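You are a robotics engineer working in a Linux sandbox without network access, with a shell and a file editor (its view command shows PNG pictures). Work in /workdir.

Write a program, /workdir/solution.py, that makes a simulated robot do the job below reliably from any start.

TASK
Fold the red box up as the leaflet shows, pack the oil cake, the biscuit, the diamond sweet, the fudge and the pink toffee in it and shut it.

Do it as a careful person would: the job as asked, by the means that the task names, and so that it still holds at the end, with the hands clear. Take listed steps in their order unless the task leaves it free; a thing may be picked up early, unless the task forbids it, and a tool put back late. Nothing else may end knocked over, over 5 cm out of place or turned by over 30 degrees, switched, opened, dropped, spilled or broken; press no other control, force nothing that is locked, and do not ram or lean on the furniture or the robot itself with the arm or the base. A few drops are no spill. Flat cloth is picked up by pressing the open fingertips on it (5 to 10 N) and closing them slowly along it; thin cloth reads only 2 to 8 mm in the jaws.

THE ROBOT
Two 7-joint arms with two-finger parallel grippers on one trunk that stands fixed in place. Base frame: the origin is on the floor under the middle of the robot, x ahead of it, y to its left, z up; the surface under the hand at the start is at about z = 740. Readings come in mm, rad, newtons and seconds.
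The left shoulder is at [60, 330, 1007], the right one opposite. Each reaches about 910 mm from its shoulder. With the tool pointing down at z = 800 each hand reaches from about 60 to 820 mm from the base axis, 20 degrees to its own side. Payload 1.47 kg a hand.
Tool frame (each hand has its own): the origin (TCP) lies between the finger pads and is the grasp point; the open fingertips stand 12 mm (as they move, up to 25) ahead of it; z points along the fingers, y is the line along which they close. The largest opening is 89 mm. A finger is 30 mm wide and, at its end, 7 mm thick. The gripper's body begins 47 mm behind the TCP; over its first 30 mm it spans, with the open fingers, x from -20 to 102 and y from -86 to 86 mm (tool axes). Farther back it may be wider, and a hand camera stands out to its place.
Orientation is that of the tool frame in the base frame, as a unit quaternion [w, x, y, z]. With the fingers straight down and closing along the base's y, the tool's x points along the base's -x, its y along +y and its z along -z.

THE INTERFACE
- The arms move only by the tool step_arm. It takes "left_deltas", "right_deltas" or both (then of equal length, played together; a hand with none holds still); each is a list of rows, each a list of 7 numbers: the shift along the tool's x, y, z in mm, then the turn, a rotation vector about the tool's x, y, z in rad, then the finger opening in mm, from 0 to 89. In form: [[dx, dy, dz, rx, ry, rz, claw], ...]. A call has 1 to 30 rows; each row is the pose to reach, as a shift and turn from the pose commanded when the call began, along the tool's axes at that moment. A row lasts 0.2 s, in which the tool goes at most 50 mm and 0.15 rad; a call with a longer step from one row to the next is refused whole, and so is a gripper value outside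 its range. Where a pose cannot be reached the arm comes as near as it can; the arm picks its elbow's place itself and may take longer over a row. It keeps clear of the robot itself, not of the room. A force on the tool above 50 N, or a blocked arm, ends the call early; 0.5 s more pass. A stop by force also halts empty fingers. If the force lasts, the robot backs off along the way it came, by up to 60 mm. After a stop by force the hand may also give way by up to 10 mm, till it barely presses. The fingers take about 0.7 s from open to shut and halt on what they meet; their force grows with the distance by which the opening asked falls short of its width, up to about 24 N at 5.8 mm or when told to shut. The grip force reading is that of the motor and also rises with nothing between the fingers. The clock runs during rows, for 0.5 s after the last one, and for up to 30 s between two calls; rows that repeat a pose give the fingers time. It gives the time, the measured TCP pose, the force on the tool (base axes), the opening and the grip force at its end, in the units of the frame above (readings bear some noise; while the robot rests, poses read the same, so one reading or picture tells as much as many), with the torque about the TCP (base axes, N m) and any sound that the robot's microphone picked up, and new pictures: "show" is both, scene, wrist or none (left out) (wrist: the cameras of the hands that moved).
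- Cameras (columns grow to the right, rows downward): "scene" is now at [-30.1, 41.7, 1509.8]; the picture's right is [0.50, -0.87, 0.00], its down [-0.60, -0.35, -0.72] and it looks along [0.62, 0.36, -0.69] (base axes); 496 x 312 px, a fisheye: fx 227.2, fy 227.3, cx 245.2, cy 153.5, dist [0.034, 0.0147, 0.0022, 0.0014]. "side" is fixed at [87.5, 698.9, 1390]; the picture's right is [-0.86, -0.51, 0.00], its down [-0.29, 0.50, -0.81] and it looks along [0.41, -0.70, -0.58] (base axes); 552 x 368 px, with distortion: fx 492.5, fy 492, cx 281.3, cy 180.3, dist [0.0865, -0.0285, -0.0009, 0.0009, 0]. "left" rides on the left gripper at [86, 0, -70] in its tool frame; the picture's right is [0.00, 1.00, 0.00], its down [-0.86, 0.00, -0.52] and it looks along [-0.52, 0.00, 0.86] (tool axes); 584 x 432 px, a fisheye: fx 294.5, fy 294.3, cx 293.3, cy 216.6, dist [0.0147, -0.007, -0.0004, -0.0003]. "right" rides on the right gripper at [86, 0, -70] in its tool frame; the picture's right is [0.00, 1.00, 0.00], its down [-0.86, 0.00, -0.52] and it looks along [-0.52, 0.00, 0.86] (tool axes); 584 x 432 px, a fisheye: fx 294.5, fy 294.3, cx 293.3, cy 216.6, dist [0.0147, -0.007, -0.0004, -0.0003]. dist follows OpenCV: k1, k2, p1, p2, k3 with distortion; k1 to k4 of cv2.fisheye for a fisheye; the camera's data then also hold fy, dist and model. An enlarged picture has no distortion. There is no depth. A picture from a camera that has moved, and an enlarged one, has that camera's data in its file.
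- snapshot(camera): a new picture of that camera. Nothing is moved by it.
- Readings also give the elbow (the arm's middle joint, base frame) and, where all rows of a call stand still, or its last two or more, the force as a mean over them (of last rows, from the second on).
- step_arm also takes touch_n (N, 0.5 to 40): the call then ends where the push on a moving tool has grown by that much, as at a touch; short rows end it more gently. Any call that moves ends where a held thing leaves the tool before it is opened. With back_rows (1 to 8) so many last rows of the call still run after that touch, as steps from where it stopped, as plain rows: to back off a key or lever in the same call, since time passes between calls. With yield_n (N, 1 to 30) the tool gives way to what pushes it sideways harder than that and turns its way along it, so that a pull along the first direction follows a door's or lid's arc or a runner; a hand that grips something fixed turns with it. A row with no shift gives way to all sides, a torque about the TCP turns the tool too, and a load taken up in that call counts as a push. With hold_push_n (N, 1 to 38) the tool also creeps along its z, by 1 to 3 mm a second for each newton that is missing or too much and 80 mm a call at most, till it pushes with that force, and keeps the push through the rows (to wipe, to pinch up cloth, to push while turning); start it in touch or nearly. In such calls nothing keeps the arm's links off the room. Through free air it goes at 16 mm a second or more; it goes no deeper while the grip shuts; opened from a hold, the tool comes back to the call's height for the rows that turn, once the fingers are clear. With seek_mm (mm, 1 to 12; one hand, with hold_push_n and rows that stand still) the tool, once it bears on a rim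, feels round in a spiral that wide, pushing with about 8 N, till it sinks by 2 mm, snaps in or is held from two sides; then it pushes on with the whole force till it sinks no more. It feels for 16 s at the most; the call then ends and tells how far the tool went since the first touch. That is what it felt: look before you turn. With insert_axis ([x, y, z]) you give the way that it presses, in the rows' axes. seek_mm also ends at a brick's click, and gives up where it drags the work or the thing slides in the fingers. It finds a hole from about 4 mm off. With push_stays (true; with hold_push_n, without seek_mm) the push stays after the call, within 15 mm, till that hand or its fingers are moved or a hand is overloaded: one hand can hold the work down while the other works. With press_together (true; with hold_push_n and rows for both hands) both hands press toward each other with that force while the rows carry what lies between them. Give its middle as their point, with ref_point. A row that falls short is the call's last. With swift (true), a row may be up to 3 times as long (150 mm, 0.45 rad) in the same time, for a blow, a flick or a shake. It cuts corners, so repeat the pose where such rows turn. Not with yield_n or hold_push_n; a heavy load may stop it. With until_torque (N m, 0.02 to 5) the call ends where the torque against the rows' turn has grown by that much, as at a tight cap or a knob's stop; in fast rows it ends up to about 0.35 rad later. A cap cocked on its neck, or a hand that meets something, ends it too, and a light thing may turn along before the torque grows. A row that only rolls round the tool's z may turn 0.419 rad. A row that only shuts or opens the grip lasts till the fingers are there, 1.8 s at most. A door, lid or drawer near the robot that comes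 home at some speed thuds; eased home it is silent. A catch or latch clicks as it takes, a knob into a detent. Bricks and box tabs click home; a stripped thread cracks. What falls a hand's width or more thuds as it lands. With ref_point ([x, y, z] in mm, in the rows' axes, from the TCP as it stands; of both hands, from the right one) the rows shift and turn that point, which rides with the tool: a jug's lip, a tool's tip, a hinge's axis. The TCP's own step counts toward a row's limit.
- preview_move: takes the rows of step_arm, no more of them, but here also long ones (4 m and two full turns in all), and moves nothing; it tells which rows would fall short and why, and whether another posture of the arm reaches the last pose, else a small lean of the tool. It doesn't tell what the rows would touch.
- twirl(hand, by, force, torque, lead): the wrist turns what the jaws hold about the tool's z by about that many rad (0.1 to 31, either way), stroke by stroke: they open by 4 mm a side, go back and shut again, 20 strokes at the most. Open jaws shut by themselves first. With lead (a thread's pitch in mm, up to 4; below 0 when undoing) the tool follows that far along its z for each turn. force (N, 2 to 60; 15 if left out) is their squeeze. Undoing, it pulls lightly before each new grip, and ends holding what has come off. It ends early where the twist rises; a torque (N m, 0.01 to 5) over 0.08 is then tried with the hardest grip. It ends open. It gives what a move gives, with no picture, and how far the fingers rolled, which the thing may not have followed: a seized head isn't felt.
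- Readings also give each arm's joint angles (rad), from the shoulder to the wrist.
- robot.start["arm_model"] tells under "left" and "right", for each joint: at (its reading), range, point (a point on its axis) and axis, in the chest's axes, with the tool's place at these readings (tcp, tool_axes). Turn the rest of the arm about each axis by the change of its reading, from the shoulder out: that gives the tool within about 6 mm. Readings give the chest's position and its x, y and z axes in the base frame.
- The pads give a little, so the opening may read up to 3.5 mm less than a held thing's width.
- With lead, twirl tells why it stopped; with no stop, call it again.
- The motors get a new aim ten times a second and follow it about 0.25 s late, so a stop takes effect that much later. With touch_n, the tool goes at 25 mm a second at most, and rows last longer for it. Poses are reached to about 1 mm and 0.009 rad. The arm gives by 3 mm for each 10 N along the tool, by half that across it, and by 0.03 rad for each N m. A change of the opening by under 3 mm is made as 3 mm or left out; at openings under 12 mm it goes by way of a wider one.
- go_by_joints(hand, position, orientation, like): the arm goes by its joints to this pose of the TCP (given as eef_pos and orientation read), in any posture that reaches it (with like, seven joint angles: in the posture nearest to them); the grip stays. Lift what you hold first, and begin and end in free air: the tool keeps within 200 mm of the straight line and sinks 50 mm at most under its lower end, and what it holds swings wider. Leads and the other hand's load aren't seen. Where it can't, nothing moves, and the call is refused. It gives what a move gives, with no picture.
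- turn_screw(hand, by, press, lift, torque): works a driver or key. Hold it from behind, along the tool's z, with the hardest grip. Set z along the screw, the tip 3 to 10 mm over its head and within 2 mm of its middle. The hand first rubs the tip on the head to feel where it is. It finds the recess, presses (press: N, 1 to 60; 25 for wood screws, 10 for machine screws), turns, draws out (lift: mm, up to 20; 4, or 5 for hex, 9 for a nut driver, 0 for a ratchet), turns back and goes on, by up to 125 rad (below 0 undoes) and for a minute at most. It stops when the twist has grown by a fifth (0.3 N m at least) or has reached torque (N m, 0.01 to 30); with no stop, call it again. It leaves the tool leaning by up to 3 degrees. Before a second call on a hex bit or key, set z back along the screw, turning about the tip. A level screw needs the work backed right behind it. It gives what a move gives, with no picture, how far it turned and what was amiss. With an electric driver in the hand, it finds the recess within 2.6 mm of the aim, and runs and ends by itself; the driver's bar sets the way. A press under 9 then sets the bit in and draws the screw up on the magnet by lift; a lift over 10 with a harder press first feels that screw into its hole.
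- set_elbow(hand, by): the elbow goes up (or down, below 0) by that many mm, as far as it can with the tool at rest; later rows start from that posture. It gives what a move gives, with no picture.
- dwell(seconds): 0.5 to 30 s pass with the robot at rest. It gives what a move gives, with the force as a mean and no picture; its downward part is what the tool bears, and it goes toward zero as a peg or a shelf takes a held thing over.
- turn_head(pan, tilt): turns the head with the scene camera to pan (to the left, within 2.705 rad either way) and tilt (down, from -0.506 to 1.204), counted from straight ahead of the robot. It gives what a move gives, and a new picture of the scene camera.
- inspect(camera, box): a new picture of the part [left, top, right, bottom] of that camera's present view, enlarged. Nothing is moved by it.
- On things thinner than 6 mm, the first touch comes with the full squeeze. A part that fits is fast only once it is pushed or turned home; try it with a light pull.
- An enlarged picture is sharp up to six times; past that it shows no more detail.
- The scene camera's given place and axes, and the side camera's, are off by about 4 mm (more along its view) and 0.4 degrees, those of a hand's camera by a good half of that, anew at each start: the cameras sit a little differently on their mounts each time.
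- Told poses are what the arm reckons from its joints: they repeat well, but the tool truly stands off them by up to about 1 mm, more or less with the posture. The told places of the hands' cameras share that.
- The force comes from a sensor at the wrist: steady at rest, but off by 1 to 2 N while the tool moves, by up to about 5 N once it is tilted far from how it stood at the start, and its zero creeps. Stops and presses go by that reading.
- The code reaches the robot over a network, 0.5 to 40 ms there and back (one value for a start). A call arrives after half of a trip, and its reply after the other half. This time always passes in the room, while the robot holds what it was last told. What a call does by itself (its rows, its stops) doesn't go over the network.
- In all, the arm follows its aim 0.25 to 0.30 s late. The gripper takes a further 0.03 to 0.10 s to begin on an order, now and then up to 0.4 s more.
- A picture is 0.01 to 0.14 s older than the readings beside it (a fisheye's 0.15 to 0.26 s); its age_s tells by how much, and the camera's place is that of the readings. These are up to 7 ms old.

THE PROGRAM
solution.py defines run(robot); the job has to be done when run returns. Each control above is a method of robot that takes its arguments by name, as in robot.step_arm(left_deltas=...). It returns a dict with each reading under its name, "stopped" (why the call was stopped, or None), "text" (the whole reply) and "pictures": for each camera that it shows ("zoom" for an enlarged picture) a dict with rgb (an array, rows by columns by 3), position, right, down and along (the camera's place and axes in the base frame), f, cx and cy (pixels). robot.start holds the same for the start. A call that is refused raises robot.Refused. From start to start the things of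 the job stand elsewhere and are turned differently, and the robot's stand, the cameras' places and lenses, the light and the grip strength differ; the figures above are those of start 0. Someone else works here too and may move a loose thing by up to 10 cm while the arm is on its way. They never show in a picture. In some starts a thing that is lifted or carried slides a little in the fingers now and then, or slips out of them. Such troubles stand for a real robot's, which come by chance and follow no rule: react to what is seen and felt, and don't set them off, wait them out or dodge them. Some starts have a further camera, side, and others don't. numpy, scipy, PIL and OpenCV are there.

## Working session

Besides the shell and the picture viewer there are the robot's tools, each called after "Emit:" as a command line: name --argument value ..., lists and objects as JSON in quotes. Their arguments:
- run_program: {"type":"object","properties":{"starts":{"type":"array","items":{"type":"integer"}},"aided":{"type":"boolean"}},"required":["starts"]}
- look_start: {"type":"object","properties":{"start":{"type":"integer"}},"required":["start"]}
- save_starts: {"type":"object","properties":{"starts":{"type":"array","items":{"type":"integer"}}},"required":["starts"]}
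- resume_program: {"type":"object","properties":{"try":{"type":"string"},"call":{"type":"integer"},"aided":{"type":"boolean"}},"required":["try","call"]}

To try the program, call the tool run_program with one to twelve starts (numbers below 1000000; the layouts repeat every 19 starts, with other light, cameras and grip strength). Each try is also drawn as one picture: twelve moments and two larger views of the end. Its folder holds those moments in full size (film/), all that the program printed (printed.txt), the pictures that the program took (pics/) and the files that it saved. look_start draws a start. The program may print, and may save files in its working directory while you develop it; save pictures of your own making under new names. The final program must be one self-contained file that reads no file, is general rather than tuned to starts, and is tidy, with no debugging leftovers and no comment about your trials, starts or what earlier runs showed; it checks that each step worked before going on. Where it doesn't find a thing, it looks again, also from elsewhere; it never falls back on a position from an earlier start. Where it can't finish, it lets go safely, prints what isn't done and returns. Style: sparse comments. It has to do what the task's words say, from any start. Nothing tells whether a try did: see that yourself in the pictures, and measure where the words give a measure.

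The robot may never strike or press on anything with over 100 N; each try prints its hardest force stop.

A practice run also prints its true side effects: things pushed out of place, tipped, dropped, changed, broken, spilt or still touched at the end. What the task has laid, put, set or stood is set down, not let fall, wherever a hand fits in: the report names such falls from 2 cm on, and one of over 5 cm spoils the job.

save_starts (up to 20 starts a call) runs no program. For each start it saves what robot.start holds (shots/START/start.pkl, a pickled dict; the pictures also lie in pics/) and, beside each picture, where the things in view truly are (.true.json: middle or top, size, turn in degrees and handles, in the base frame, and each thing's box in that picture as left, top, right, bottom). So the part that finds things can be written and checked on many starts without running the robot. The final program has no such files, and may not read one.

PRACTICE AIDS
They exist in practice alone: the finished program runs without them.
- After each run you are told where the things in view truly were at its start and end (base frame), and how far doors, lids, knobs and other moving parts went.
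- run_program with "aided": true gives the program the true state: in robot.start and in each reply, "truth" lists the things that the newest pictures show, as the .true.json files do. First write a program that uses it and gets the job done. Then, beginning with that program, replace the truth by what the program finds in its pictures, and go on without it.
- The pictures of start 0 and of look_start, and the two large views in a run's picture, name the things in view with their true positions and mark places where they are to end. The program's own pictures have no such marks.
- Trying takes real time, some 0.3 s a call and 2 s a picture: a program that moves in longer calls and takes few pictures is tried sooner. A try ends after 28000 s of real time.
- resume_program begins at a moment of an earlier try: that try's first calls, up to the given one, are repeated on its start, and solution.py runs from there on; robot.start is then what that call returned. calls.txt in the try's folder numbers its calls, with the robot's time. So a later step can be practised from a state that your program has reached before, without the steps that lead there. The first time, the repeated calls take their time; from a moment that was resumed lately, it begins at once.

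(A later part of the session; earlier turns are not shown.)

Emit:
run_program --starts '[304,305,306,307,308,309,310,311,312,313,314,315]'

```text
start 304: the program ran to its end; ended at 575 s after 261 calls; force stops 0; side effects: none; picture: runs/073_start304/film.png
truly, at the start (base frame, mm): red box middle [463.0, -102.0, 741.0], turned 172.0 degrees; oil cake middle [423.0, 190.0, 762.0], turned -88.0 degrees; red box inside top [462.0, -103.0, 743.0], turned 172.0 degrees; biscuit middle [462.0, 263.0, 756.0], turned -88.0 degrees; diamond sweet middle [505.0, 193.0, 756.0], turned -80.0 degrees; fudge middle [544.0, 266.0, 758.0], turned -4.0 degrees; pink toffee middle [587.0, 196.0, 757.0], turned -95.0 degrees; red box front wall middle [477.0, 4.0, 741.0], turned to -0.0 degrees (shut 90.0, open 0.0); cotton wick middle [445.0, 402.0, 757.0], turned 90.0 degrees; cotton wick middle [395.0, 402.0, 757.0], turned 90.0 degrees; red box wall top middle [481.0, 32.0, 741.0], turned to 0.0 degrees (shut 90.0, open 0.0); cotton wick middle [495.0, 402.0, 757.0], turned 90.0 degrees; leaf-lined board middle [504.0, 229.0, 744.0], turned -88.0 degrees; red box inner wall middle [485.0, 60.0, 741.0], turned to 0.0 degrees (shut 90.0, open 0.0); cotton wick middle [345.0, 402.0, 757.0], turned 90.0 degrees; red box right front ear middle [372.0, 19.0, 741.0], turned to -0.0 degrees (shut 90.0, open 0.0)
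truly, at the end (base frame, mm): red box middle [442.0, -143.0, 741.0], turned -180.0 degrees; oil cake middle [423.0, 190.0, 762.0], turned -88.0 degrees; red box inside top [442.0, -145.0, 743.0], turned -180.0 degrees; biscuit middle [462.0, 263.0, 756.0], turned -88.0 degrees; diamond sweet middle [505.0, 193.0, 756.0], turned -80.0 degrees; fudge middle [544.0, 266.0, 758.0], turned -4.0 degrees; pink toffee middle [587.0, 196.0, 757.0], turned -95.0 degrees; red box right side middle [360.0, -143.0, 767.0], turned to 89.3 degrees (shut 90.0, open 0.0); red box right back ear middle [388.0, -226.0, 767.0], turned to 81.1 degrees (shut 90.0, open 0.0); red box wall top middle [441.0, -65.0, 792.0], turned to 86.5 degrees (shut 90.0, open 0.0); red box right front ear middle [389.0, -65.0, 767.0], turned to 89.6 degrees (shut 90.0, open 0.0); red box inner wall middle [441.0, -68.0, 767.0], turned to 92.7 degrees (shut 90.0, open 0.0); red box left back ear middle [496.0, -225.0, 767.0], turned to 81.3 degrees (shut 90.0, open 0.0); red box front wall middle [441.0, -61.0, 767.0], turned to 89.4 degrees (shut 90.0, open 0.0); red box right lid wing middle [364.0, -352.0, 772.0], turned to 85.2 degrees (shut 90.0, open 0.0); red box back wall middle [442.0, -250.0, 742.0], turned to 1.7 degrees (shut 90.0, open 0.0)
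truly, parts that move: red box front wall turns from 90 (shut) to 0 (open) degrees: -0 at the start, -0 to 90.6 on the way, 89.4 at the end; red box wall top turns from 90 (shut) to 0 (open) degrees: 0 at the start, 0 to 93.8 on the way, 86.5 at the end; red box inner wall turns from 90 (shut) to 0 (open) degrees: 0 at the start, 0 to 108.2 on the way, 92.7 at the end; red box right front ear turns from 90 (shut) to 0 (open) degrees: -0 at the start, -39.8 to 150 on the way, 89.6 at the end; red box right side turns from 90 (shut) to 0 (open) degrees: -0 at the start, -0 to 149.6 on the way, 89.3 at the end; red box left front ear turns from 90 (shut) to 0 (open) degrees: -0 at the start, -28.5 to 150.9 on the way, 89.6 at the end; red box left side turns from 90 (shut) to 0 (open) degrees: -0 at the start, -0 to 147 on the way, 89.3 at the end; red box back wall turns from 90 (shut) to 0 (open) degrees: -0 at the start, -0.1 to 1.8 on the way, 1.7 at the end
Gave up: could not fold the lid's flaps. Not done: fold the lid, find the sweets, pack the oil cake, pack the biscuit, pack the diamond sweet, pack the fudge, pack the pink toffee, shut the box

start 305: the program ran to its end; ended at 722 s after 332 calls; force stops 0; side effects: none; picture: runs/073_start305/film.png
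truly, at the start (base frame, mm): red box middle [466.0, -104.0, 741.0], turned -91.0 degrees; oil cake middle [642.0, 264.0, 762.0], turned 102.0 degrees; red box inside top [468.0, -104.0, 743.0], turned -91.0 degrees; biscuit middle [617.0, 185.0, 756.0], turned 102.0 degrees; diamond sweet middle [562.0, 247.0, 756.0], turned 110.0 degrees; fudge middle [536.0, 168.0, 758.0], turned -174.0 degrees; pink toffee middle [481.0, 231.0, 757.0], turned 95.0 degrees; cotton wick middle [445.0, 352.0, 757.0], turned 90.0 degrees; cotton wick middle [395.0, 352.0, 757.0], turned 90.0 degrees; cotton wick middle [495.0, 352.0, 757.0], turned 90.0 degrees; cotton wick middle [545.0, 352.0, 757.0], turned 90.0 degrees; oil cup middle [442.0, 424.0, 751.0], turned 90.0 degrees; leaf-lined board middle [569.0, 212.0, 744.0], turned 102.0 degrees; cotton wick middle [595.0, 352.0, 757.0], turned 90.0 degrees; red box front wall middle [359.0, -102.0, 741.0], turned to -0.0 degrees (shut 90.0, open 0.0); oil cup middle [546.0, 424.0, 751.0], turned 90.0 degrees
truly, at the end (base frame, mm): red box middle [451.0, -132.0, 741.0], turned -180.0 degrees; oil cake middle [490.0, -151.0, 757.0], turned -157.0 degrees; red box inside top [451.0, -134.0, 743.0], turned -180.0 degrees; biscuit middle [470.0, -98.0, 751.0], turned -89.0 degrees; diamond sweet middle [442.0, -160.0, 751.0], turned -123.0 degrees; fudge middle [409.0, -102.0, 753.0], turned -2.0 degrees; pink toffee middle [403.0, -162.0, 752.0], turned -179.0 degrees; red box lid middle [451.0, -139.0, 789.0], turned to 94.5 degrees (shut 90.0, open 0.0); red box right lid wing middle [375.0, -137.0, 769.0], turned to 93.8 degrees (shut 90.0, open 0.0); red box right side middle [369.0, -132.0, 767.0], turned to 89.6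 degrees (shut 90.0, open 0.0); red box right back ear middle [397.0, -211.0, 767.0], turned to 89.5 degrees (shut 90.0, open 0.0); red box back wall middle [451.0, -215.0, 767.0], turned to 87.6 degrees (shut 90.0, open 0.0); red box wall top middle [450.0, -54.0, 792.0], turned to 86.0 degrees (shut 90.0, open 0.0); red box right front ear middle [398.0, -54.0, 767.0], turned to 89.6 degrees (shut 90.0, open 0.0); red box lid flap middle [450.0, -62.0, 765.0], turned to 85.3 degrees (shut 90.0, open 0.0); red box inner wall middle [450.0, -57.0, 767.0], turned to 93.1 degrees (shut 90.0, open 0.0)
truly, parts that move: red box front wall turns from 90 (shut) to 0 (open) degrees: -0 at the start, -0 to 90.6 on the way, 89.4 at the end; red box left front ear turns from 90 (shut) to 0 (open) degrees: -0 at the start, -29.3 to 149.9 on the way, 89.6 at the end; red box wall top turns from 90 (shut) to 0 (open) degrees: -0 at the start, -0 to 88.3 on the way, 86 at the end; red box left side turns from 90 (shut) to 0 (open) degrees: -0 at the start, -0 to 147.2 on the way, 89.3 at the end; red box inner wall turns from 90 (shut) to 0 (open) degrees: 0 at the start, 0 to 109.3 on the way, 93.1 at the end; red box right front ear turns from 90 (shut) to 0 (open) degrees: -0 at the start, -41.1 to 149.4 on the way, 89.6 at the end; red box left back ear turns from 90 (shut) to 0 (open) degrees: 0 at the start, -29.2 to 152.9 on the way, 89.4 at the end; red box back wall turns from 90 (shut) to 0 (open) degrees: -0 at the start, -0.1 to 90.5 on the way, 87.6 at the end

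start 306: the program ran to its end; ended at 707 s after 333 calls; force stops 0; side effects: none; picture: runs/073_start306/film.png
truly, at the start (base frame, mm): red box middle [536.0, -229.0, 741.0], turned -166.0 degrees; oil cake middle [587.0, 89.0, 762.0], turned 80.0 degrees; red box inside top [536.0, -231.0, 743.0], turned -166.0 degrees; biscuit middle [535.0, 25.0, 756.0], turned 80.0 degrees; diamond sweet middle [507.0, 103.0, 756.0], turned 88.0 degrees; fudge middle [454.0, 39.0, 758.0], turned 164.0 degrees; pink toffee middle [426.0, 117.0, 757.0], turned 73.0 degrees; cotton wick middle [495.0, 252.0, 757.0], turned 90.0 degrees; cotton wick middle [445.0, 252.0, 757.0], turned 90.0 degrees; cotton wick middle [545.0, 252.0, 757.0], turned 90.0 degrees; cotton wick middle [395.0, 252.0, 757.0], turned 90.0 degrees; oil cup middle [496.0, 324.0, 751.0], turned 90.0 degrees; leaf-lined board middle [500.0, 68.0, 744.0], turned 80.0 degrees; oil cup middle [392.0, 324.0, 751.0], turned 90.0 degrees; red box right side middle [432.0, -254.0, 741.0], turned to -0.0 degrees (shut 90.0, open 0.0); cotton wick middle [345.0, 252.0, 757.0], turned 90.0 degrees
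truly, at the end (base frame, mm): red box middle [451.0, -156.0, 741.0], turned -180.0 degrees; oil cake middle [492.0, -172.0, 757.0], turned -177.0 degrees; red box inside top [451.0, -158.0, 743.0], turned -180.0 degrees; biscuit middle [470.0, -120.0, 751.0], turned -111.0 degrees; diamond sweet middle [447.0, -180.0, 751.0], turned -122.0 degrees; fudge middle [411.0, -125.0, 753.0], turned 179.0 degrees; pink toffee middle [407.0, -183.0, 752.0], turned -179.0 degrees; red box lid middle [451.0, -162.0, 789.0], turned to 93.7 degrees (shut 90.0, open 0.0); red box right lid wing middle [375.0, -160.0, 769.0], turned to 93.5 degrees (shut 90.0, open 0.0); red box right side middle [369.0, -157.0, 767.0], turned to 89.5 degrees (shut 90.0, open 0.0); red box right back ear middle [397.0, -235.0, 767.0], turned to 89.5 degrees (shut 90.0, open 0.0); red box back wall middle [451.0, -238.0, 767.0], turned to 88.3 degrees (shut 90.0, open 0.0); red box wall top middle [450.0, -78.0, 792.0], turned to 86.5 degrees (shut 90.0, open 0.0); red box right front ear middle [398.0, -78.0, 767.0], turned to 89.6 degrees (shut 90.0, open 0.0); red box lid flap middle [450.0, -86.0, 766.0], turned to 86.2 degrees (shut 90.0, open 0.0); red box inner wall middle [450.0, -81.0, 767.0], turned to 92.7 degrees (shut 90.0, open 0.0)
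truly, parts that move: red box right side turns from 90 (shut) to 0 (open) degrees: -0 at the start, -0 to 148.4 on the way, 89.5 at the end; red box right back ear turns from 90 (shut) to 0 (open) degrees: 0 at the start, -34.7 to 152.7 on the way, 89.5 at the end; red box back wall turns from 90 (shut) to 0 (open) degrees: -0 at the start, -0 to 90.5 on the way, 88.3 at the end; red box right front ear turns from 90 (shut) to 0 (open) degrees: -0 at the start, -34.7 to 149.2 on the way, 89.6 at the end; red box front wall turns from 90 (shut) to 0 (open) degrees: -0 at the start, -0 to 90.6 on the way, 89.4 at the end; red box left side turns from 90 (shut) to 0 (open) degrees: -0 at the start, -0 to 148.9 on the way, 89.1 at the end; red box wall top turns from 90 (shut) to 0 (open) degrees: -0 at the start, -0 to 88.4 on the way, 86.5 at the end; red box right lid wing turns from 90 (shut) to 0 (open) degrees: 0 at the start, 0 to 157.3 on the way, 93.5 at the end

start 307: the program ran to its end; ended at 733 s after 333 calls; force stops 0; side effects: none; picture: runs/073_start307/film.png
truly, at the start (base frame, mm): red box middle [387.0, -168.0, 741.0], turned -136.0 degrees; oil cake middle [660.0, 172.0, 762.0], turned 118.0 degrees; red box inside top [388.0, -169.0, 743.0], turned -136.0 degrees; biscuit middle [658.0, 89.0, 756.0], turned 118.0 degrees; diamond sweet middle [588.0, 133.0, 756.0], turned 126.0 degrees; fudge middle [586.0, 50.0, 758.0], turned -158.0 degrees; pink toffee middle [516.0, 94.0, 757.0], turned 111.0 degrees; red box left side middle [464.0, -94.0, 741.0], turned to -0.0 degrees (shut 90.0, open 0.0); red box back wall middle [461.0, -245.0, 741.0], turned to -0.0 degrees (shut 90.0, open 0.0); red box left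 back ear middle [538.0, -171.0, 741.0], turned to 0.0 degrees (shut 90.0, open 0.0); red box front wall middle [313.0, -91.0, 741.0], turned to -0.0 degrees (shut 90.0, open 0.0); red box right side middle [310.0, -242.0, 741.0], turned to 0.0 degrees (shut 90.0, open 0.0); red box left front ear middle [390.0, -17.0, 741.0], turned to -0.0 degrees (shut 90.0, open 0.0); red box right back ear middle [384.0, -318.0, 741.0], turned to 0.0 degrees (shut 90.0, open 0.0); red box wall top middle [294.0, -70.0, 741.0], turned to -0.0 degrees (shut 90.0, open 0.0); red box lid middle [531.0, -318.0, 741.0], turned to 0.0 degrees (shut 90.0, open 0.0)
truly, at the end (base frame, mm): red box middle [441.0, -144.0, 741.0], turned 180.0 degrees; oil cake middle [480.0, -163.0, 757.0], turned -141.0 degrees; red box inside top [441.0, -146.0, 743.0], turned 180.0 degrees; biscuit middle [461.0, -111.0, 751.0], turned -73.0 degrees; diamond sweet middle [432.0, -172.0, 751.0], turned -123.0 degrees; fudge middle [401.0, -114.0, 753.0], turned -2.0 degrees; pink toffee middle [394.0, -175.0, 752.0], turned -180.0 degrees; red box lid middle [441.0, -151.0, 790.0], turned to 93.6 degrees (shut 90.0, open 0.0); red box right lid wing middle [365.0, -148.0, 771.0], turned to 93.9 degrees (shut 90.0, open 0.0); red box right side middle [359.0, -144.0, 767.0], turned to 89.6 degrees (shut 90.0, open 0.0); red box right back ear middle [387.0, -223.0, 767.0], turned to 89.4 degrees (shut 90.0, open 0.0); red box back wall middle [441.0, -227.0, 767.0], turned to 87.6 degrees (shut 90.0, open 0.0); red box wall top middle [441.0, -66.0, 792.0], turned to 84.7 degrees (shut 90.0, open 0.0); red box right front ear middle [389.0, -66.0, 767.0], turned to 89.6 degrees (shut 90.0, open 0.0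); red box lid flap middle [441.0, -74.0, 768.0], turned to 86.2 degrees (shut 90.0, open 0.0); red box inner wall middle [441.0, -69.0, 767.0], turned to 94.4 degrees (shut 90.0, open 0.0)
truly, parts that move: red box left side turns from 90 (shut) to 0 (open) degrees: -0 at the start, -0 to 146.8 on the way, 89 at the end; red box back wall turns from 90 (shut) to 0 (open) degrees: -0 at the start, -0 to 90.5 on the way, 87.6 at the end; red box left back ear turns from 90 (shut) to 0 (open) degrees: 0 at the start, -27.9 to 151 on the way, 89.5 at the end; red box front wall turns from 90 (shut) to 0 (open) degrees: -0 at the start, -0 to 90.6 on the way, 89.4 at the end; red box right side turns from 90 (shut) to 0 (open) degrees: 0 at the start, 0 to 149.7 on the way, 89.6 at the end; red box left front ear turns from 90 (shut) to 0 (open) degrees: -0 at the start, -28 to 148 on the way, 89.6 at the end; red box right back ear turns from 90 (shut) to 0 (open) degrees: 0 at the start, -40.2 to 153.9 on the way, 89.4 at the end; red box wall top turns from 90 (shut) to 0 (open) degrees: -0 at the start, -0 to 86.6 on the way, 84.7 at the end

start 308: the program ran to its end; ended at 751 s after 346 calls; force stops 0; side effects: none; picture: runs/073_start308/film.png
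truly, at the start (base frame, mm): red box middle [525.0, -219.0, 741.0], turned 162.0 degrees; oil cake middle [494.0, 45.0, 762.0], turned -95.0 degrees; red box inside top [525.0, -221.0, 743.0], turned 162.0 degrees; biscuit middle [541.0, 113.0, 756.0], turned -95.0 degrees; diamond sweet middle [576.0, 38.0, 756.0], turned -87.0 degrees; fudge middle [623.0, 106.0, 758.0], turned -11.0 degrees; pink toffee middle [657.0, 31.0, 757.0], turned -102.0 degrees; cotton wick middle [495.0, 252.0, 757.0], turned 90.0 degrees; cotton wick middle [445.0, 252.0, 757.0], turned 90.0 degrees; cotton wick middle [545.0, 252.0, 757.0], turned 90.0 degrees; cotton wick middle [395.0, 252.0, 757.0], turned 90.0 degrees; oil cup middle [442.0, 324.0, 751.0], turned 90.0 degrees; cotton wick middle [595.0, 252.0, 757.0], turned 90.0 degrees; oil cup middle [546.0, 324.0, 751.0], turned 90.0 degrees; red box right side middle [424.0, -186.0, 741.0], turned to -0.0 degrees (shut 90.0, open 0.0); red box right front ear middle [458.0, -84.0, 741.0], turned to -0.0 degrees (shut 90.0, open 0.0)
truly, at the end (base frame, mm): red box middle [450.0, -146.0, 741.0], turned 180.0 degrees; oil cake middle [489.0, -164.0, 757.0], turned 2.0 degrees; red box inside top [450.0, -147.0, 743.0], turned 180.0 degrees; biscuit middle [470.0, -114.0, 751.0], turned 74.0 degrees; diamond sweet middle [442.0, -172.0, 751.0], turned 57.0 degrees; fudge middle [411.0, -116.0, 753.0], turned -2.0 degrees; pink toffee middle [401.0, -175.0, 752.0], turned 0.0 degrees; red box lid middle [450.0, -153.0, 790.0], turned to 93.7 degrees (shut 90.0, open 0.0); red box right lid wing middle [374.0, -149.0, 770.0], turned to 93.9 degrees (shut 90.0, open 0.0); red box right side middle [368.0, -145.0, 767.0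], turned to 89.5 degrees (shut 90.0, open 0.0); red box right back ear middle [396.0, -224.0, 767.0], turned to 89.5 degrees (shut 90.0, open 0.0); red box back wall middle [449.0, -228.0, 767.0], turned to 87.6 degrees (shut 90.0, open 0.0); red box wall top middle [450.0, -67.0, 792.0], turned to 87.1 degrees (shut 90.0, open 0.0); red box right front ear middle [398.0, -67.0, 767.0], turned to 89.6 degrees (shut 90.0, open 0.0); red box lid flap middle [450.0, -75.0, 768.0], turned to 86.0 degrees (shut 90.0, open 0.0); red box inner wall middle [450.0, -71.0, 767.0], turned to 92.1 degrees (shut 90.0, open 0.0)
truly, parts that move: red box right side turns from 90 (shut) to 0 (open) degrees: -0 at the start, -0 to 149.4 on the way, 89.5 at the end; red box right front ear turns from 90 (shut) to 0 (open) degrees: -0 at the start, -38.9 to 150.2 on the way, 89.6 at the end; red box front wall turns from 90 (shut) to 0 (open) degrees: -0 at the start, -0 to 90.6 on the way, 89.4 at the end; red box right back ear turns from 90 (shut) to 0 (open) degrees: 0 at the start, -38.8 to 151.3 on the way, 89.5 at the end; red box wall top turns from 90 (shut) to 0 (open) degrees: -0 at the start, -0 to 89.4 on the way, 87.1 at the end; red box inner wall turns from 90 (shut) to 0 (open) degrees: 0 at the start, 0 to 108.6 on the way, 92.1 at the end; red box back wall turns from 90 (shut) to 0 (open) degrees: -0 at the start, -0 to 90.5 on the way, 87.6 at the end; red box left side turns from 90 (shut) to 0 (open) degrees: -0 at the start, -0 to 146.8 on the way, 89.1 at the end

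start 309: the program ran to its end; ended at 692 s after 317 calls; force stops 0; side effects: none; picture: runs/073_start309/film.png
truly, at the start (base frame, mm): red box middle [357.0, -36.0, 741.0], turned -169.0 degrees; oil cake middle [502.0, 185.0, 762.0], turned -90.0 degrees; red box inside top [357.0, -38.0, 743.0], turned -169.0 degrees; biscuit middle [542.0, 257.0, 756.0], turned -90.0 degrees; diamond sweet middle [584.0, 186.0, 756.0], turned -82.0 degrees; fudge middle [624.0, 258.0, 758.0], turned -6.0 degrees; pink toffee middle [666.0, 187.0, 757.0], turned -97.0 degrees; cotton wick middle [445.0, 352.0, 757.0], turned 90.0 degrees; cotton wick middle [495.0, 352.0, 757.0], turned 90.0 degrees; cotton wick middle [395.0, 352.0, 757.0], turned 90.0 degrees; cotton wick middle [545.0, 352.0, 757.0], turned 90.0 degrees; oil cup middle [496.0, 424.0, 751.0], turned 90.0 degrees; oil cup middle [392.0, 424.0, 751.0], turned 90.0 degrees; cotton wick middle [345.0, 352.0, 757.0], turned 90.0 degrees; leaf-lined board middle [583.0, 222.0, 744.0], turned -90.0 degrees; oil cup middle [444.0, 500.0, 751.0], turned 90.0 degrees
truly, at the end (base frame, mm): red box middle [450.0, -131.0, 741.0], turned -180.0 degrees; oil cake middle [493.0, -149.0, 757.0], turned 12.0 degrees; red box inside top [450.0, -133.0, 743.0], turned -180.0 degrees; biscuit middle [471.0, -95.0, 751.0], turned 80.0 degrees; diamond sweet middle [443.0, -158.0, 751.0], turned 57.0 degrees; fudge middle [412.0, -101.0, 753.0], turned -1.0 degrees; pink toffee middle [404.0, -159.0, 752.0], turned 1.0 degrees; red box lid middle [451.0, -138.0, 788.0], turned to 94.6 degrees (shut 90.0, open 0.0); red box right lid wing middle [375.0, -136.0, 769.0], turned to 93.8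 degrees (shut 90.0, open 0.0); red box right side middle [369.0, -132.0, 767.0], turned to 89.6 degrees (shut 90.0, open 0.0); red box right back ear middle [397.0, -210.0, 767.0], turned to 89.5 degrees (shut 90.0, open 0.0); red box back wall middle [451.0, -214.0, 767.0], turned to 87.6 degrees (shut 90.0, open 0.0); red box wall top middle [450.0, -53.0, 792.0], turned to 88.9 degrees (shut 90.0, open 0.0); red box right front ear middle [398.0, -53.0, 767.0], turned to 89.6 degrees (shut 90.0, open 0.0); red box lid flap middle [450.0, -61.0, 765.0], turned to 85.1 degrees (shut 90.0, open 0.0); red box inner wall middle [450.0, -57.0, 767.0], turned to 90.3 degrees (shut 90.0, open 0.0)
truly, parts that move: red box left side turns from 90 (shut) to 0 (open) degrees: -0 at the start, -0 to 147.8 on the way, 89.2 at the end; red box back wall turns from 90 (shut) to 0 (open) degrees: -0 at the start, -0.2 to 90.5 on the way, 87.6 at the end; red box front wall turns from 90 (shut) to 0 (open) degrees: -0 at the start, -0 to 90.6 on the way, 89.4 at the end; red box left back ear turns from 90 (shut) to 0 (open) degrees: 0 at the start, -32.2 to 149.6 on the way, 89.5 at the end; red box right side turns from 90 (shut) to 0 (open) degrees: -0 at the start, -0 to 150.5 on the way, 89.6 at the end; red box right back ear turns from 90 (shut) to 0 (open) degrees: 0 at the start, -43.5 to 150.8 on the way, 89.5 at the end; red box right front ear turns from 90 (shut) to 0 (open) degrees: -0 at the start, -43.5 to 152.1 on the way, 89.6 at the end; red box wall top turns from 90 (shut) to 0 (open) degrees: -0 at the start, -0 to 92.4 on the way, 88.9 at the end

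start 310: the program ran to its end; ended at 736 s after 344 calls; force stops 0; side effects: none; picture: runs/073_start310/film.png
truly, at the start (base frame, mm): red box middle [463.0, -124.0, 741.0], turned -152.0 degrees; oil cake middle [393.0, 113.0, 762.0], turned -87.0 degrees; red box inside top [464.0, -126.0, 743.0], turned -152.0 degrees; biscuit middle [430.0, 187.0, 756.0], turned -87.0 degrees; diamond sweet middle [475.0, 118.0, 756.0], turned -79.0 degrees; fudge middle [512.0, 192.0, 758.0], turned -3.0 degrees; pink toffee middle [557.0, 122.0, 757.0], turned -94.0 degrees; red box right side middle [369.0, -175.0, 741.0], turned to -0.0 degrees (shut 90.0, open 0.0); red box front wall middle [413.0, -30.0, 741.0], turned to -0.0 degrees (shut 90.0, open 0.0); red box back wall middle [513.0, -219.0, 741.0], turned to -0.0 degrees (shut 90.0, open 0.0); red box left side middle [557.0, -74.0, 741.0], turned to -0.0 degrees (shut 90.0, open 0.0); red box wall top middle [399.0, -5.0, 741.0], turned to -0.0 degrees (shut 90.0, open 0.0); red box right front ear middle [318.0, -80.0, 741.0], turned to -0.0 degrees (shut 90.0, open 0.0); red box right back ear middle [419.0, -268.0, 741.0], turned to 0.0 degrees (shut 90.0, open 0.0); red box inner wall middle [386.0, 20.0, 741.0], turned to 0.0 degrees (shut 90.0, open 0.0); red box left front ear middle [506.0, 21.0, 741.0], turned to -0.0 degrees (shut 90.0, open 0.0)
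truly, at the end (base frame, mm): red box middle [449.0, -132.0, 741.0], turned -180.0 degrees; oil cake middle [489.0, -150.0, 757.0], turned 15.0 degrees; red box inside top [449.0, -133.0, 743.0], turned -180.0 degrees; biscuit middle [468.0, -97.0, 751.0], turned 83.0 degrees; diamond sweet middle [442.0, -158.0, 751.0], turned 58.0 degrees; fudge middle [408.0, -102.0, 753.0], turned -2.0 degrees; pink toffee middle [397.0, -160.0, 752.0], turned 1.0 degrees; red box lid middle [449.0, -139.0, 789.0], turned to 94.5 degrees (shut 90.0, open 0.0); red box right lid wing middle [374.0, -136.0, 769.0], turned to 94.5 degrees (shut 90.0, open 0.0); red box right side middle [367.0, -132.0, 767.0], turned to 89.6 degrees (shut 90.0, open 0.0); red box right back ear middle [396.0, -210.0, 767.0], turned to 89.6 degrees (shut 90.0, open 0.0); red box back wall middle [449.0, -214.0, 767.0], turned to 87.6 degrees (shut 90.0, open 0.0); red box wall top middle [449.0, -53.0, 792.0], turned to 86.9 degrees (shut 90.0, open 0.0); red box right front ear middle [396.0, -53.0, 767.0], turned to 89.6 degrees (shut 90.0, open 0.0); red box lid flap middle [449.0, -62.0, 765.0], turned to 85.2 degrees (shut 90.0, open 0.0); red box inner wall middle [449.0, -57.0, 767.0], turned to 92.2 degrees (shut 90.0, open 0.0)
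truly, parts that move: red box right side turns from 90 (shut) to 0 (open) degrees: -0 at the start, -0 to 148 on the way, 89.6 at the end; red box front wall turns from 90 (shut) to 0 (open) degrees: -0 at the start, -0 to 90.6 on the way, 89.4 at the end; red box back wall turns from 90 (shut) to 0 (open) degrees: -0 at the start, -0 to 90.5 on the way, 87.6 at the end; red box left side turns from 90 (shut) to 0 (open) degrees: -0 at the start, -0 to 147.6 on the way, 89.1 at the end; red box wall top turns from 90 (shut) to 0 (open) degrees: -0 at the start, -0 to 89.4 on the way, 86.9 at the end; red box right front ear turns from 90 (shut) to 0 (open) degrees: -0 at the start, -32.9 to 149.1 on the way, 89.6 at the end; red box right back ear turns from 90 (shut) to 0 (open) degrees: 0 at the start, -32.8 to 151.3 on the way, 89.6 at the end; red box inner wall turns from 90 (shut) to 0 (open) degrees: 0 at the start, 0 to 109.3 on the way, 92.2 at the end

start 311: the program ran to its end; ended at 193 s after 125 calls; force stops 0; side effects: none; picture: runs/073_start311/film.png
truly, at the start (base frame, mm): red box middle [514.0, -292.0, 741.0], turned 173.0 degrees; oil cake middle [599.0, 124.0, 762.0], turned 109.0 degrees; red box inside top [514.0, -294.0, 743.0], turned 173.0 degrees; biscuit middle [584.0, 43.0, 756.0], turned 109.0 degrees; diamond sweet middle [521.0, 97.0, 756.0], turned 117.0 degrees; fudge middle [506.0, 16.0, 758.0], turned -167.0 degrees; pink toffee middle [444.0, 70.0, 757.0], turned 102.0 degrees; cotton wick middle [445.0, 202.0, 757.0], turned 90.0 degrees; red box right side middle [408.0, -280.0, 741.0], turned to -0.0 degrees (shut 90.0, open 0.0); red box right front ear middle [420.0, -174.0, 741.0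], turned to -0.0 degrees (shut 90.0, open 0.0); cotton wick middle [495.0, 202.0, 757.0], turned 90.0 degrees; leaf-lined board middle [533.0, 63.0, 744.0], turned 109.0 degrees; red box front wall middle [526.0, -186.0, 741.0], turned to -0.0 degrees (shut 90.0, open 0.0); cotton wick middle [545.0, 202.0, 757.0], turned 90.0 degrees; red box right back ear middle [396.0, -386.0, 741.0], turned to 0.0 degrees (shut 90.0, open 0.0); red box wall top middle [529.0, -158.0, 741.0], turned to -0.0 degrees (shut 90.0, open 0.0)
truly, at the end (base frame, mm): red box middle [458.0, -286.0, 742.0], turned 177.0 degrees; oil cake middle [599.0, 124.0, 762.0], turned 109.0 degrees; red box inside top [458.0, -287.0, 743.0], turned 177.0 degrees; biscuit middle [584.0, 43.0, 756.0], turned 109.0 degrees; diamond sweet middle [521.0, 97.0, 756.0], turned 117.0 degrees; fudge middle [506.0, 16.0, 758.0], turned -167.0 degrees; pink toffee middle [444.0, 70.0, 757.0], turned 102.0 degrees; red box right side middle [376.0, -281.0, 767.0], turned to 88.6 degrees (shut 90.0, open 0.0); red box right front ear middle [374.0, -175.0, 766.0], turned to -17.9 degrees (shut 90.0, open 0.0); red box right back ear middle [362.0, -385.0, 766.0], turned to -17.9 degrees (shut 90.0, open 0.0); red box front wall middle [465.0, -179.0, 742.0], turned to 0.0 degrees (shut 90.0, open 0.0); red box back wall middle [452.0, -392.0, 742.0], turned to -0.0 degrees (shut 90.0, open 0.0); red box wall top middle [466.0, -151.0, 742.0], turned to 0.1 degrees (shut 90.0, open 0.0); red box inner wall middle [468.0, -123.0, 742.0], turned to 0.0 degrees (shut 90.0, open 0.0); red box left side middle [565.0, -292.0, 742.0], turned to 0.1 degrees (shut 90.0, open 0.0); red box right lid wing middle [350.0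, -491.0, 742.0], turned to 0.1 degrees (shut 90.0, open 0.0)
truly, parts that move: red box right side turns from 90 (shut) to 0 (open) degrees: -0 at the start, -0 to 148.7 on the way, 88.6 at the end; red box right front ear turns from 90 (shut) to 0 (open) degrees: -0 at the start, -36 to 0.1 on the way, -17.9 at the end; red box front wall turns from 90 (shut) to 0 (open) degrees: -0 at the start, -0 to -0 on the way, 0 at the end; red box right back ear turns from 90 (shut) to 0 (open) degrees: 0 at the start, -36 to 0.1 on the way, -17.9 at the end; red box wall top turns from 90 (shut) to 0 (open) degrees: -0 at the start, -0 to 0.2 on the way, 0.1 at the end; red box inner wall turns from 90 (shut) to 0 (open) degrees: 0 at the start, 0 to 0 on the way, 0 at the end; red box right lid wing turns from 90 (shut) to 0 (open) degrees: 0 at the start, 0 to 0.2 on the way, 0.1 at the end; red box lid turns from 90 (shut) to 0 (open) degrees: 0 at the start, 0 to 0 on the way, 0 at the end
Gave up: a move was stopped (out of reach). Not done: fold the tray, fold the lid, find the sweets, pack the oil cake, pack the biscuit, pack the diamond sweet, pack the fudge, pack the pink toffee, shut the box

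start 312: the program ran to its end; ended at 720 s after 329 calls; force stops 0; side effects: none; picture: runs/073_start312/film.png
truly, at the start (base frame, mm): red box middle [477.0, -192.0, 741.0], turned -124.0 degrees; oil cake middle [556.0, 83.0, 762.0], turned -104.0 degrees; red box inside top [479.0, -193.0, 743.0], turned -124.0 degrees; biscuit middle [614.0, 143.0, 756.0], turned -104.0 degrees; diamond sweet middle [636.0, 63.0, 756.0], turned -96.0 degrees; fudge middle [693.0, 123.0, 758.0], turned -20.0 degrees; pink toffee middle [715.0, 43.0, 757.0], turned -111.0 degrees; cotton wick middle [445.0, 252.0, 757.0], turned 90.0 degrees; cotton wick middle [395.0, 252.0, 757.0], turned 90.0 degrees; cotton wick middle [495.0, 252.0, 757.0], turned 90.0 degrees; red box right side middle [417.0, -280.0, 741.0], turned to -0.0 degrees (shut 90.0, open 0.0); red box front wall middle [389.0, -132.0, 741.0], turned to -0.0 degrees (shut 90.0, open 0.0); red box right front ear middle [329.0, -220.0, 741.0], turned to -0.0 degrees (shut 90.0, open 0.0); red box wall top middle [366.0, -116.0, 741.0], turned to -0.0 degrees (shut 90.0, open 0.0); cotton wick middle [545.0, 252.0, 757.0], turned 90.0 degrees; red box inner wall middle [342.0, -100.0, 741.0], turned to 0.0 degrees (shut 90.0, open 0.0)
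truly, at the end (base frame, mm): red box middle [450.0, -131.0, 741.0], turned 180.0 degrees; oil cake middle [491.0, -150.0, 757.0], turned -3.0 degrees; red box inside top [450.0, -133.0, 743.0], turned 180.0 degrees; biscuit middle [469.0, -97.0, 751.0], turned 66.0 degrees; diamond sweet middle [441.0, -158.0, 751.0], turned 57.0 degrees; fudge middle [410.0, -102.0, 753.0], turned -2.0 degrees; pink toffee middle [402.0, -160.0, 752.0], turned -90.0 degrees; red box lid middle [450.0, -139.0, 789.0], turned to 94.2 degrees (shut 90.0, open 0.0); red box right lid wing middle [374.0, -136.0, 770.0], turned to 93.8 degrees (shut 90.0, open 0.0); red box right side middle [368.0, -131.0, 767.0], turned to 89.6 degrees (shut 90.0, open 0.0); red box right back ear middle [396.0, -210.0, 767.0], turned to 89.5 degrees (shut 90.0, open 0.0); red box back wall middle [450.0, -214.0, 767.0], turned to 87.6 degrees (shut 90.0, open 0.0); red box wall top middle [450.0, -53.0, 792.0], turned to 86.2 degrees (shut 90.0, open 0.0); red box right front ear middle [397.0, -53.0, 767.0], turned to 89.6 degrees (shut 90.0, open 0.0); red box lid flap middle [450.0, -61.0, 766.0], turned to 85.5 degrees (shut 90.0, open 0.0); red box inner wall middle [450.0, -57.0, 767.0], turned to 92.9 degrees (shut 90.0, open 0.0)
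truly, parts that move: red box right side turns from 90 (shut) to 0 (open) degrees: -0 at the start, -0 to 150.1 on the way, 89.6 at the end; red box front wall turns from 90 (shut) to 0 (open) degrees: -0 at the start, -0 to 90.6 on the way, 89.4 at the end; red box right front ear turns from 90 (shut) to 0 (open) degrees: -0 at the start, -41.9 to 149.1 on the way, 89.6 at the end; red box wall top turns from 90 (shut) to 0 (open) degrees: -0 at the start, -0 to 88.5 on the way, 86.2 at the end; red box inner wall turns from 90 (shut) to 0 (open) degrees: 0 at the start, 0 to 108.9 on the way, 92.9 at the end; red box back wall turns from 90 (shut) to 0 (open) degrees: -0 at the start, -0 to 90.5 on the way, 87.6 at the end; red box left side turns from 90 (shut) to 0 (open) degrees: -0 at the start, -0 to 146.8 on the way, 89.1 at the end; red box right back ear turns from 90 (shut) to 0 (open) degrees: 0 at the start, -41.8 to 152.7 on the way, 89.5 at the end

start 313: the program ran to its end; ended at 714 s after 326 calls; force stops 0; side effects: none; picture: runs/073_start313/film.png
truly, at the start (base frame, mm): red box middle [417.0, -116.0, 741.0], turned -110.0 degrees; oil cake middle [445.0, 86.0, 762.0], turned -101.0 degrees; red box inside top [419.0, -116.0, 743.0], turned -110.0 degrees; biscuit middle [499.0, 149.0, 756.0], turned -101.0 degrees; diamond sweet middle [525.0, 70.0, 756.0], turned -93.0 degrees; fudge middle [579.0, 133.0, 758.0], turned -17.0 degrees; pink toffee middle [606.0, 55.0, 757.0], turned -108.0 degrees; cotton wick middle [495.0, 252.0, 757.0], turned 90.0 degrees; cotton wick middle [445.0, 252.0, 757.0], turned 90.0 degrees; cotton wick middle [545.0, 252.0, 757.0], turned 90.0 degrees; cotton wick middle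 [395.0, 252.0, 757.0], turned 90.0 degrees; oil cup middle [442.0, 324.0, 751.0], turned 90.0 degrees; cotton wick middle [595.0, 252.0, 757.0], turned 90.0 degrees; oil cup middle [546.0, 324.0, 751.0], turned 90.0 degrees; leaf-lined board middle [532.0, 106.0, 744.0], turned -101.0 degrees; red box back wall middle [517.0, -152.0, 741.0], turned to -0.0 degrees (shut 90.0, open 0.0)
truly, at the end (base frame, mm): red box middle [450.0, -132.0, 741.0], turned -180.0 degrees; oil cake middle [491.0, -151.0, 757.0], turned 1.0 degrees; red box inside top [450.0, -133.0, 743.0], turned -180.0 degrees; biscuit middle [470.0, -99.0, 751.0], turned 68.0 degrees; diamond sweet middle [444.0, -159.0, 751.0], turned 57.0 degrees; fudge middle [411.0, -103.0, 753.0], turned -1.0 degrees; pink toffee middle [403.0, -161.0, 752.0], turned 1.0 degrees; red box lid middle [450.0, -139.0, 791.0], turned to 92.9 degrees (shut 90.0, open 0.0); red box right lid wing middle [374.0, -136.0, 772.0], turned to 94.6 degrees (shut 90.0, open 0.0); red box right side middle [368.0, -132.0, 767.0], turned to 89.3 degrees (shut 90.0, open 0.0); red box right back ear middle [396.0, -210.0, 767.0], turned to 89.4 degrees (shut 90.0, open 0.0); red box back wall middle [450.0, -214.0, 767.0], turned to 87.5 degrees (shut 90.0, open 0.0); red box wall top middle [449.0, -53.0, 792.0], turned to 86.7 degrees (shut 90.0, open 0.0); red box right front ear middle [397.0, -53.0, 767.0], turned to 89.6 degrees (shut 90.0, open 0.0); red box lid flap middle [449.0, -61.0, 770.0], turned to 86.8 degrees (shut 90.0, open 0.0); red box inner wall middle [449.0, -57.0, 767.0], turned to 92.5 degrees (shut 90.0, open 0.0)
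truly, parts that move: red box back wall turns from 90 (shut) to 0 (open) degrees: -0 at the start, -0.1 to 90.5 on the way, 87.5 at the end; red box right side turns from 90 (shut) to 0 (open) degrees: -0 at the start, -0 to 147.1 on the way, 89.3 at the end; red box left side turns from 90 (shut) to 0 (open) degrees: -0 at the start, -0 to 147 on the way, 89.6 at the end; red box right back ear turns from 90 (shut) to 0 (open) degrees: 0 at the start, -29.3 to 153 on the way, 89.4 at the end; red box left back ear turns from 90 (shut) to 0 (open) degrees: 0 at the start, -28.6 to 153.6 on the way, 89.4 at the end; red box front wall turns from 90 (shut) to 0 (open) degrees: -0 at the start, -0 to 90.6 on the way, 89.4 at the end; red box wall top turns from 90 (shut) to 0 (open) degrees: -0 at the start, -0 to 88.6 on the way, 86.7 at the end; red box right front ear turns from 90 (shut) to 0 (open) degrees: -0 at the start, -29.3 to 147.7 on the way, 89.6 at the end

start 314: the program ran to its end; ended at 760 s after 359 calls; force stops 0; side effects: none; picture: runs/073_start314/film.png
truly, at the start (base frame, mm): red box middle [451.0, -76.0, 741.0], turned -124.0 degrees; oil cake middle [757.0, 173.0, 762.0], turned 92.0 degrees; red box inside top [452.0, -77.0, 743.0], turned -124.0 degrees; biscuit middle [718.0, 100.0, 756.0], turned 92.0 degrees; diamond sweet middle [675.0, 171.0, 756.0], turned 100.0 degrees; fudge middle [636.0, 98.0, 758.0], turned 176.0 degrees; pink toffee middle [593.0, 168.0, 757.0], turned 85.0 degrees; red box lid middle [623.0, -193.0, 741.0], turned to 0.0 degrees (shut 90.0, open 0.0); red box back wall middle [539.0, -136.0, 741.0], turned to -0.0 degrees (shut 90.0, open 0.0); red box right lid wing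 middle [572.0, -274.0, 741.0], turned to 0.0 degrees (shut 90.0, open 0.0); red box left lid wing middle [680.0, -115.0, 741.0], turned to 0.0 degrees (shut 90.0, open 0.0); red box right back ear middle [479.0, -224.0, 741.0], turned to 0.0 degrees (shut 90.0, open 0.0); red box left back ear middle [598.0, -47.0, 741.0], turned to 0.0 degrees (shut 90.0, open 0.0); red box lid flap middle [704.0, -247.0, 741.0], turned to 0.0 degrees (shut 90.0, open 0.0); cotton wick middle [445.0, 302.0, 757.0], turned 90.0 degrees; red box right side middle [391.0, -165.0, 741.0], turned to -0.0 degrees (shut 90.0, open 0.0)
truly, at the end (base frame, mm): red box middle [450.0, -132.0, 741.0], turned 180.0 degrees; oil cake middle [490.0, -151.0, 757.0], turned 159.0 degrees; red box inside top [450.0, -134.0, 743.0], turned 180.0 degrees; biscuit middle [470.0, -96.0, 751.0], turned -143.0 degrees; diamond sweet middle [440.0, -160.0, 751.0], turned -123.0 degrees; fudge middle [413.0, -103.0, 753.0], turned 178.0 degrees; pink toffee middle [401.0, -161.0, 752.0], turned 179.0 degrees; red box lid middle [450.0, -138.0, 791.0], turned to 92.0 degrees (shut 90.0, open 0.0); red box right lid wing middle [375.0, -135.0, 771.0], turned to 95.3 degrees (shut 90.0, open 0.0); red box right side middle [368.0, -132.0, 767.0], turned to 89.3 degrees (shut 90.0, open 0.0); red box right back ear middle [396.0, -210.0, 767.0], turned to 89.5 degrees (shut 90.0, open 0.0); red box back wall middle [450.0, -214.0, 767.0], turned to 88.6 degrees (shut 90.0, open 0.0); red box wall top middle [451.0, -54.0, 792.0], turned to 88.5 degrees (shut 90.0, open 0.0); red box right front ear middle [398.0, -53.0, 767.0], turned to 89.6 degrees (shut 90.0, open 0.0); red box lid flap middle [451.0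, -61.0, 769.0], turned to 87.9 degrees (shut 90.0, open 0.0); red box inner wall middle [451.0, -57.0, 767.0], turned to 90.6 degrees (shut 90.0, open 0.0)
truly, parts that move: red box lid turns from 90 (shut) to 0 (open) degrees: 0 at the start, -0.8 to 92 on the way, 92 at the end; red box back wall turns from 90 (shut) to 0 (open) degrees: -0 at the start, -0 to 90.5 on the way, 88.6 at the end; red box right lid wing turns from 90 (shut) to 0 (open) degrees: 0 at the start, -0.8 to 160.4 on the way, 95.3 at the end; red box left lid wing turns from 90 (shut) to 0 (open) degrees: 0 at the start, 0 to 162.5 on the way, 96.6 at the end; red box right back ear turns from 90 (shut) to 0 (open) degrees: 0 at the start, -38.8 to 152.2 on the way, 89.5 at the end; red box left back ear turns from 90 (shut) to 0 (open) degrees: 0 at the start, -31.5 to 150.7 on the way, 89.5 at the end; red box lid flap turns from 90 (shut) to 0 (open) degrees: 0 at the start, 0 to 115.4 on the way, 87.9 at the end; red box right side turns from 90 (shut) to 0 (open) degrees: -0 at the start, -0 to 149.4 on the way, 89.3 at the end

start 315: the program ran to its end; ended at 826 s after 386 calls; force stops 0; side effects: none; picture: runs/073_start315/film.png
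truly, at the start (base frame, mm): red box middle [430.0, -10.0, 741.0], turned -114.0 degrees; oil cake middle [540.0, 309.0, 762.0], turned 103.0 degrees; red box inside top [432.0, -11.0, 743.0], turned -114.0 degrees; biscuit middle [516.0, 229.0, 756.0], turned 103.0 degrees; diamond sweet middle [460.0, 291.0, 756.0], turned 111.0 degrees; fudge middle [436.0, 211.0, 758.0], turned -173.0 degrees; pink toffee middle [380.0, 273.0, 757.0], turned 96.0 degrees; cotton wick middle [445.0, 402.0, 757.0], turned 90.0 degrees; oil cup middle [442.0, 474.0, 751.0], turned 90.0 degrees; cotton wick middle [395.0, 402.0, 757.0], turned 90.0 degrees; cotton wick middle [495.0, 402.0, 757.0], turned 90.0 degrees; cotton wick middle [545.0, 402.0, 757.0], turned 90.0 degrees; oil cup middle [546.0, 474.0, 751.0], turned 90.0 degrees; oil cup middle [390.0, 550.0, 751.0], turned 90.0 degrees; oil cup middle [494.0, 550.0, 751.0], turned 90.0 degrees; cotton wick middle [595.0, 402.0, 757.0], turned 90.0 degrees
truly, at the end (base frame, mm): red box middle [451.0, -132.0, 741.0], turned -180.0 degrees; oil cake middle [492.0, -150.0, 757.0], turned -157.0 degrees; red box inside top [451.0, -134.0, 743.0], turned -180.0 degrees; biscuit middle [470.0, -97.0, 751.0], turned -89.0 degrees; diamond sweet middle [444.0, -159.0, 751.0], turned -123.0 degrees; fudge middle [411.0, -103.0, 753.0], turned 178.0 degrees; pink toffee middle [400.0, -161.0, 752.0], turned -179.0 degrees; red box lid middle [451.0, -139.0, 790.0], turned to 93.5 degrees (shut 90.0, open 0.0); red box right lid wing middle [375.0, -137.0, 771.0], turned to 93.3 degrees (shut 90.0, open 0.0); red box right side middle [369.0, -133.0, 767.0], turned to 89.4 degrees (shut 90.0, open 0.0); red box right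 back ear middle [397.0, -211.0, 767.0], turned to 89.4 degrees (shut 90.0, open 0.0); red box back wall middle [451.0, -215.0, 767.0], turned to 87.6 degrees (shut 90.0, open 0.0); red box wall top middle [450.0, -54.0, 792.0], turned to 89.4 degrees (shut 90.0, open 0.0); red box right front ear middle [398.0, -54.0, 767.0], turned to 89.6 degrees (shut 90.0, open 0.0); red box lid flap middle [450.0, -62.0, 768.0], turned to 86.2 degrees (shut 90.0, open 0.0); red box inner wall middle [450.0, -58.0, 767.0], turned to 89.8 degrees (shut 90.0, open 0.0)
truly, parts that move: red box back wall turns from 90 (shut) to 0 (open) degrees: -0 at the start, -0.1 to 90.5 on the way, 87.6 at the end; red box left side turns from 90 (shut) to 0 (open) degrees: -0 at the start, -0 to 146.8 on the way, 89.2 at the end; red box right side turns from 90 (shut) to 0 (open) degrees: -0 at the start, -0 to 148.5 on the way, 89.4 at the end; red box left back ear turns from 90 (shut) to 0 (open) degrees: 0 at the start, -27.9 to 150.1 on the way, 89.4 at the end; red box front wall turns from 90 (shut) to 0 (open) degrees: -0 at the start, -0 to 90.6 on the way, 89.4 at the end; red box wall top turns from 90 (shut) to 0 (open) degrees: -0 at the start, -0 to 92.9 on the way, 89.4 at the end; red box inner wall turns from 90 (shut) to 0 (open) degrees: 0 at the start, 0 to 108.7 on the way, 89.8 at the end; red box left front ear turns from 90 (shut) to 0 (open) degrees: -0 at the start, -27.9 to 150.2 on the way, 89.6 at the end
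```

```bash
cd /workdir; head -c 600 runs/073_start311/calls.txt; echo; sed -n '55,125p' runs/073_start311/calls.txt | cut -c1-60 | paste - - - | cut -c1-200; echo; sed -n '175,261p' runs/073_start304/calls.txt | cut -c1-60 | paste - - - | cut -c1-200; ls runs/073_start304/pics | tail -8
```

```text
1 2.2 s go_by_joints
2 5.3 s go_by_joints
3 6.4 s turn_head
4 6.4 s snapshot
5 7.5 s go_by_joints
6 8.3 s go_by_joints
7 12.3 s step_arm
8 12.3 s snapshot
9 14.1 s step_arm
10 14.2 s snapshot
11 17.9 s step_arm
12 18.0 s snapshot
13 21.8 s step_arm
14 21.8 s snapshot
15 22.6 s go_by_joints
16 25.7 s go_by_joints
17 30.1 s step_arm
18 30.2 s snapshot
19 33.1 s step_arm
20 37.1 s step_arm
21 38.2 s step_arm
22 40.2 s step_arm
23 40.2 s snapshot
24 43.0 s go_by_joints
25 45.8 s go_by_joints
26 50.0 s step_arm
27 50.1 s snapshot
28 51.9 s step_arm
29 51.9 s snapshot
30 55.7 s step_arm
31 55.7 s sn
55 96.5 s step_arm	56 97.3 s step_arm	57 98.1 s step_arm
58 99.7 s step_arm	59 100.7 s step_arm	60 103.4 s step_arm
61 104.4 s step_arm	62 106.0 s step_arm	63 106.8 s step_arm
64 107.6 s step_arm	65 108.3 s step_arm	66 109.2 s step_arm
67 109.9 s step_arm	68 110.7 s step_arm	69 111.5 s step_arm
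70 112.3 s step_arm	71 113.1 s step_arm	72 113.9 s step_arm
73 116.2 s step_arm	74 116.3 s snapshot	75 117.2 s go_by_joints
76 119.6 s step_arm	77 120.9 s step_arm	78 122.5 s step_arm
79 124.1 s step_arm	80 125.7 s step_arm	81 127.3 s step_arm
82 131.9 s step_arm	83 133.7 s step_arm	84 134.8 s step_arm
85 136.0 s step_arm	86 137.2 s step_arm	87 139.6 s step_arm
88 141.6 s step_arm	89 142.9 s step_arm	90 144.1 s step_arm
91 144.9 s step_arm	92 151.2 s step_arm	93 156.8 s step_arm
94 161.4 s step_arm	95 162.2 s step_arm	96 163.7 s step_arm
97 164.7 s step_arm	98 167.3 s step_arm	99 168.3 s step_arm
100 169.9 s step_arm	101 170.7 s step_arm	102 171.4 s step_arm
103 172.2 s step_arm	104 173.0 s step_arm	105 173.8 s step_arm
106 174.6 s step_arm	107 175.4 s step_arm	108 176.2 s step_arm
109 176.9 s step_arm	110 177.7 s step_arm	111 178.5 s step_arm
112 179.5 s step_arm	113 182.3 s step_arm	114 183.3 s step_arm
115 184.8 s step_arm	116 185.6 s step_arm	117 186.4 s step_arm
118 187.2 s step_arm	119 188.0 s step_arm	120 188.8 s step_arm
121 189.6 s step_arm	122 190.3 s step_arm	123 191.1 s step_arm
124 191.9 s step_arm	125 192.7 s step_arm	

175 357.8 s step_arm	176 363.7 s step_arm	177 368.1 s step_arm
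178 372.7 s step_arm	179 375.6 s step_arm	180 377.9 s step_arm
181 383.9 s step_arm	182 388.2 s step_arm	183 392.6 s step_arm
184 395.4 s step_arm	185 397.1 s step_arm	186 402.7 s step_arm
187 407.2 s step_arm	188 410.6 s step_arm	189 416.6 s step_arm
190 422.3 s step_arm	191 428.1 s step_arm	192 433.8 s step_arm
193 439.6 s step_arm	194 445.4 s step_arm	195 447.7 s step_arm
196 449.7 s step_arm	197 451.0 s step_arm	198 452.9 s step_arm
199 458.5 s step_arm	200 460.5 s step_arm	201 461.6 s step_arm
202 463.6 s step_arm	203 466.3 s step_arm	204 468.4 s step_arm
205 468.5 s snapshot	206 470.9 s step_arm	207 473.1 s step_arm
208 475.1 s step_arm	209 477.1 s step_arm	210 479.8 s step_arm
211 482.0 s step_arm	212 483.7 s step_arm	213 486.0 s step_arm
214 488.0 s step_arm	215 489.7 s step_arm	216 492.4 s step_arm
217 494.6 s step_arm	218 494.6 s snapshot	219 497.1 s step_arm
220 499.2 s step_arm	221 501.3 s step_arm	222 502.6 s step_arm
223 504.5 s step_arm	224 506.7 s step_arm	225 508.5 s step_arm
226 509.8 s step_arm	227 511.8 s step_arm	228 513.8 s step_arm
229 516.3 s step_arm	230 518.5 s step_arm	231 518.5 s snapshot
232 521.0 s step_arm	233 523.2 s step_arm	234 525.2 s step_arm
235 526.4 s step_arm	236 528.5 s step_arm	237 531.0 s step_arm
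238 533.6 s step_arm	239 534.9 s step_arm	240 536.9 s step_arm
241 538.8 s step_arm	242 541.4 s step_arm	243 543.5 s step_arm
244 543.6 s snapshot	245 546.0 s step_arm	246 548.2 s step_arm
247 550.2 s step_arm	248 551.4 s step_arm	249 554.1 s step_arm
250 556.3 s step_arm	251 558.0 s step_arm	252 559.4 s step_arm
253 561.4 s step_arm	254 563.3 s step_arm	255 565.8 s step_arm
256 568.0 s step_arm	257 568.0 s snapshot	258 569.3 s step_arm
259 571.8 s step_arm	260 572.8 s step_arm	261 575.4 s step_arm
259_left.json
259_left.png
273_left.json
273_left.png
287_left.json
287_left.png
301_left.json
301_left.png
```

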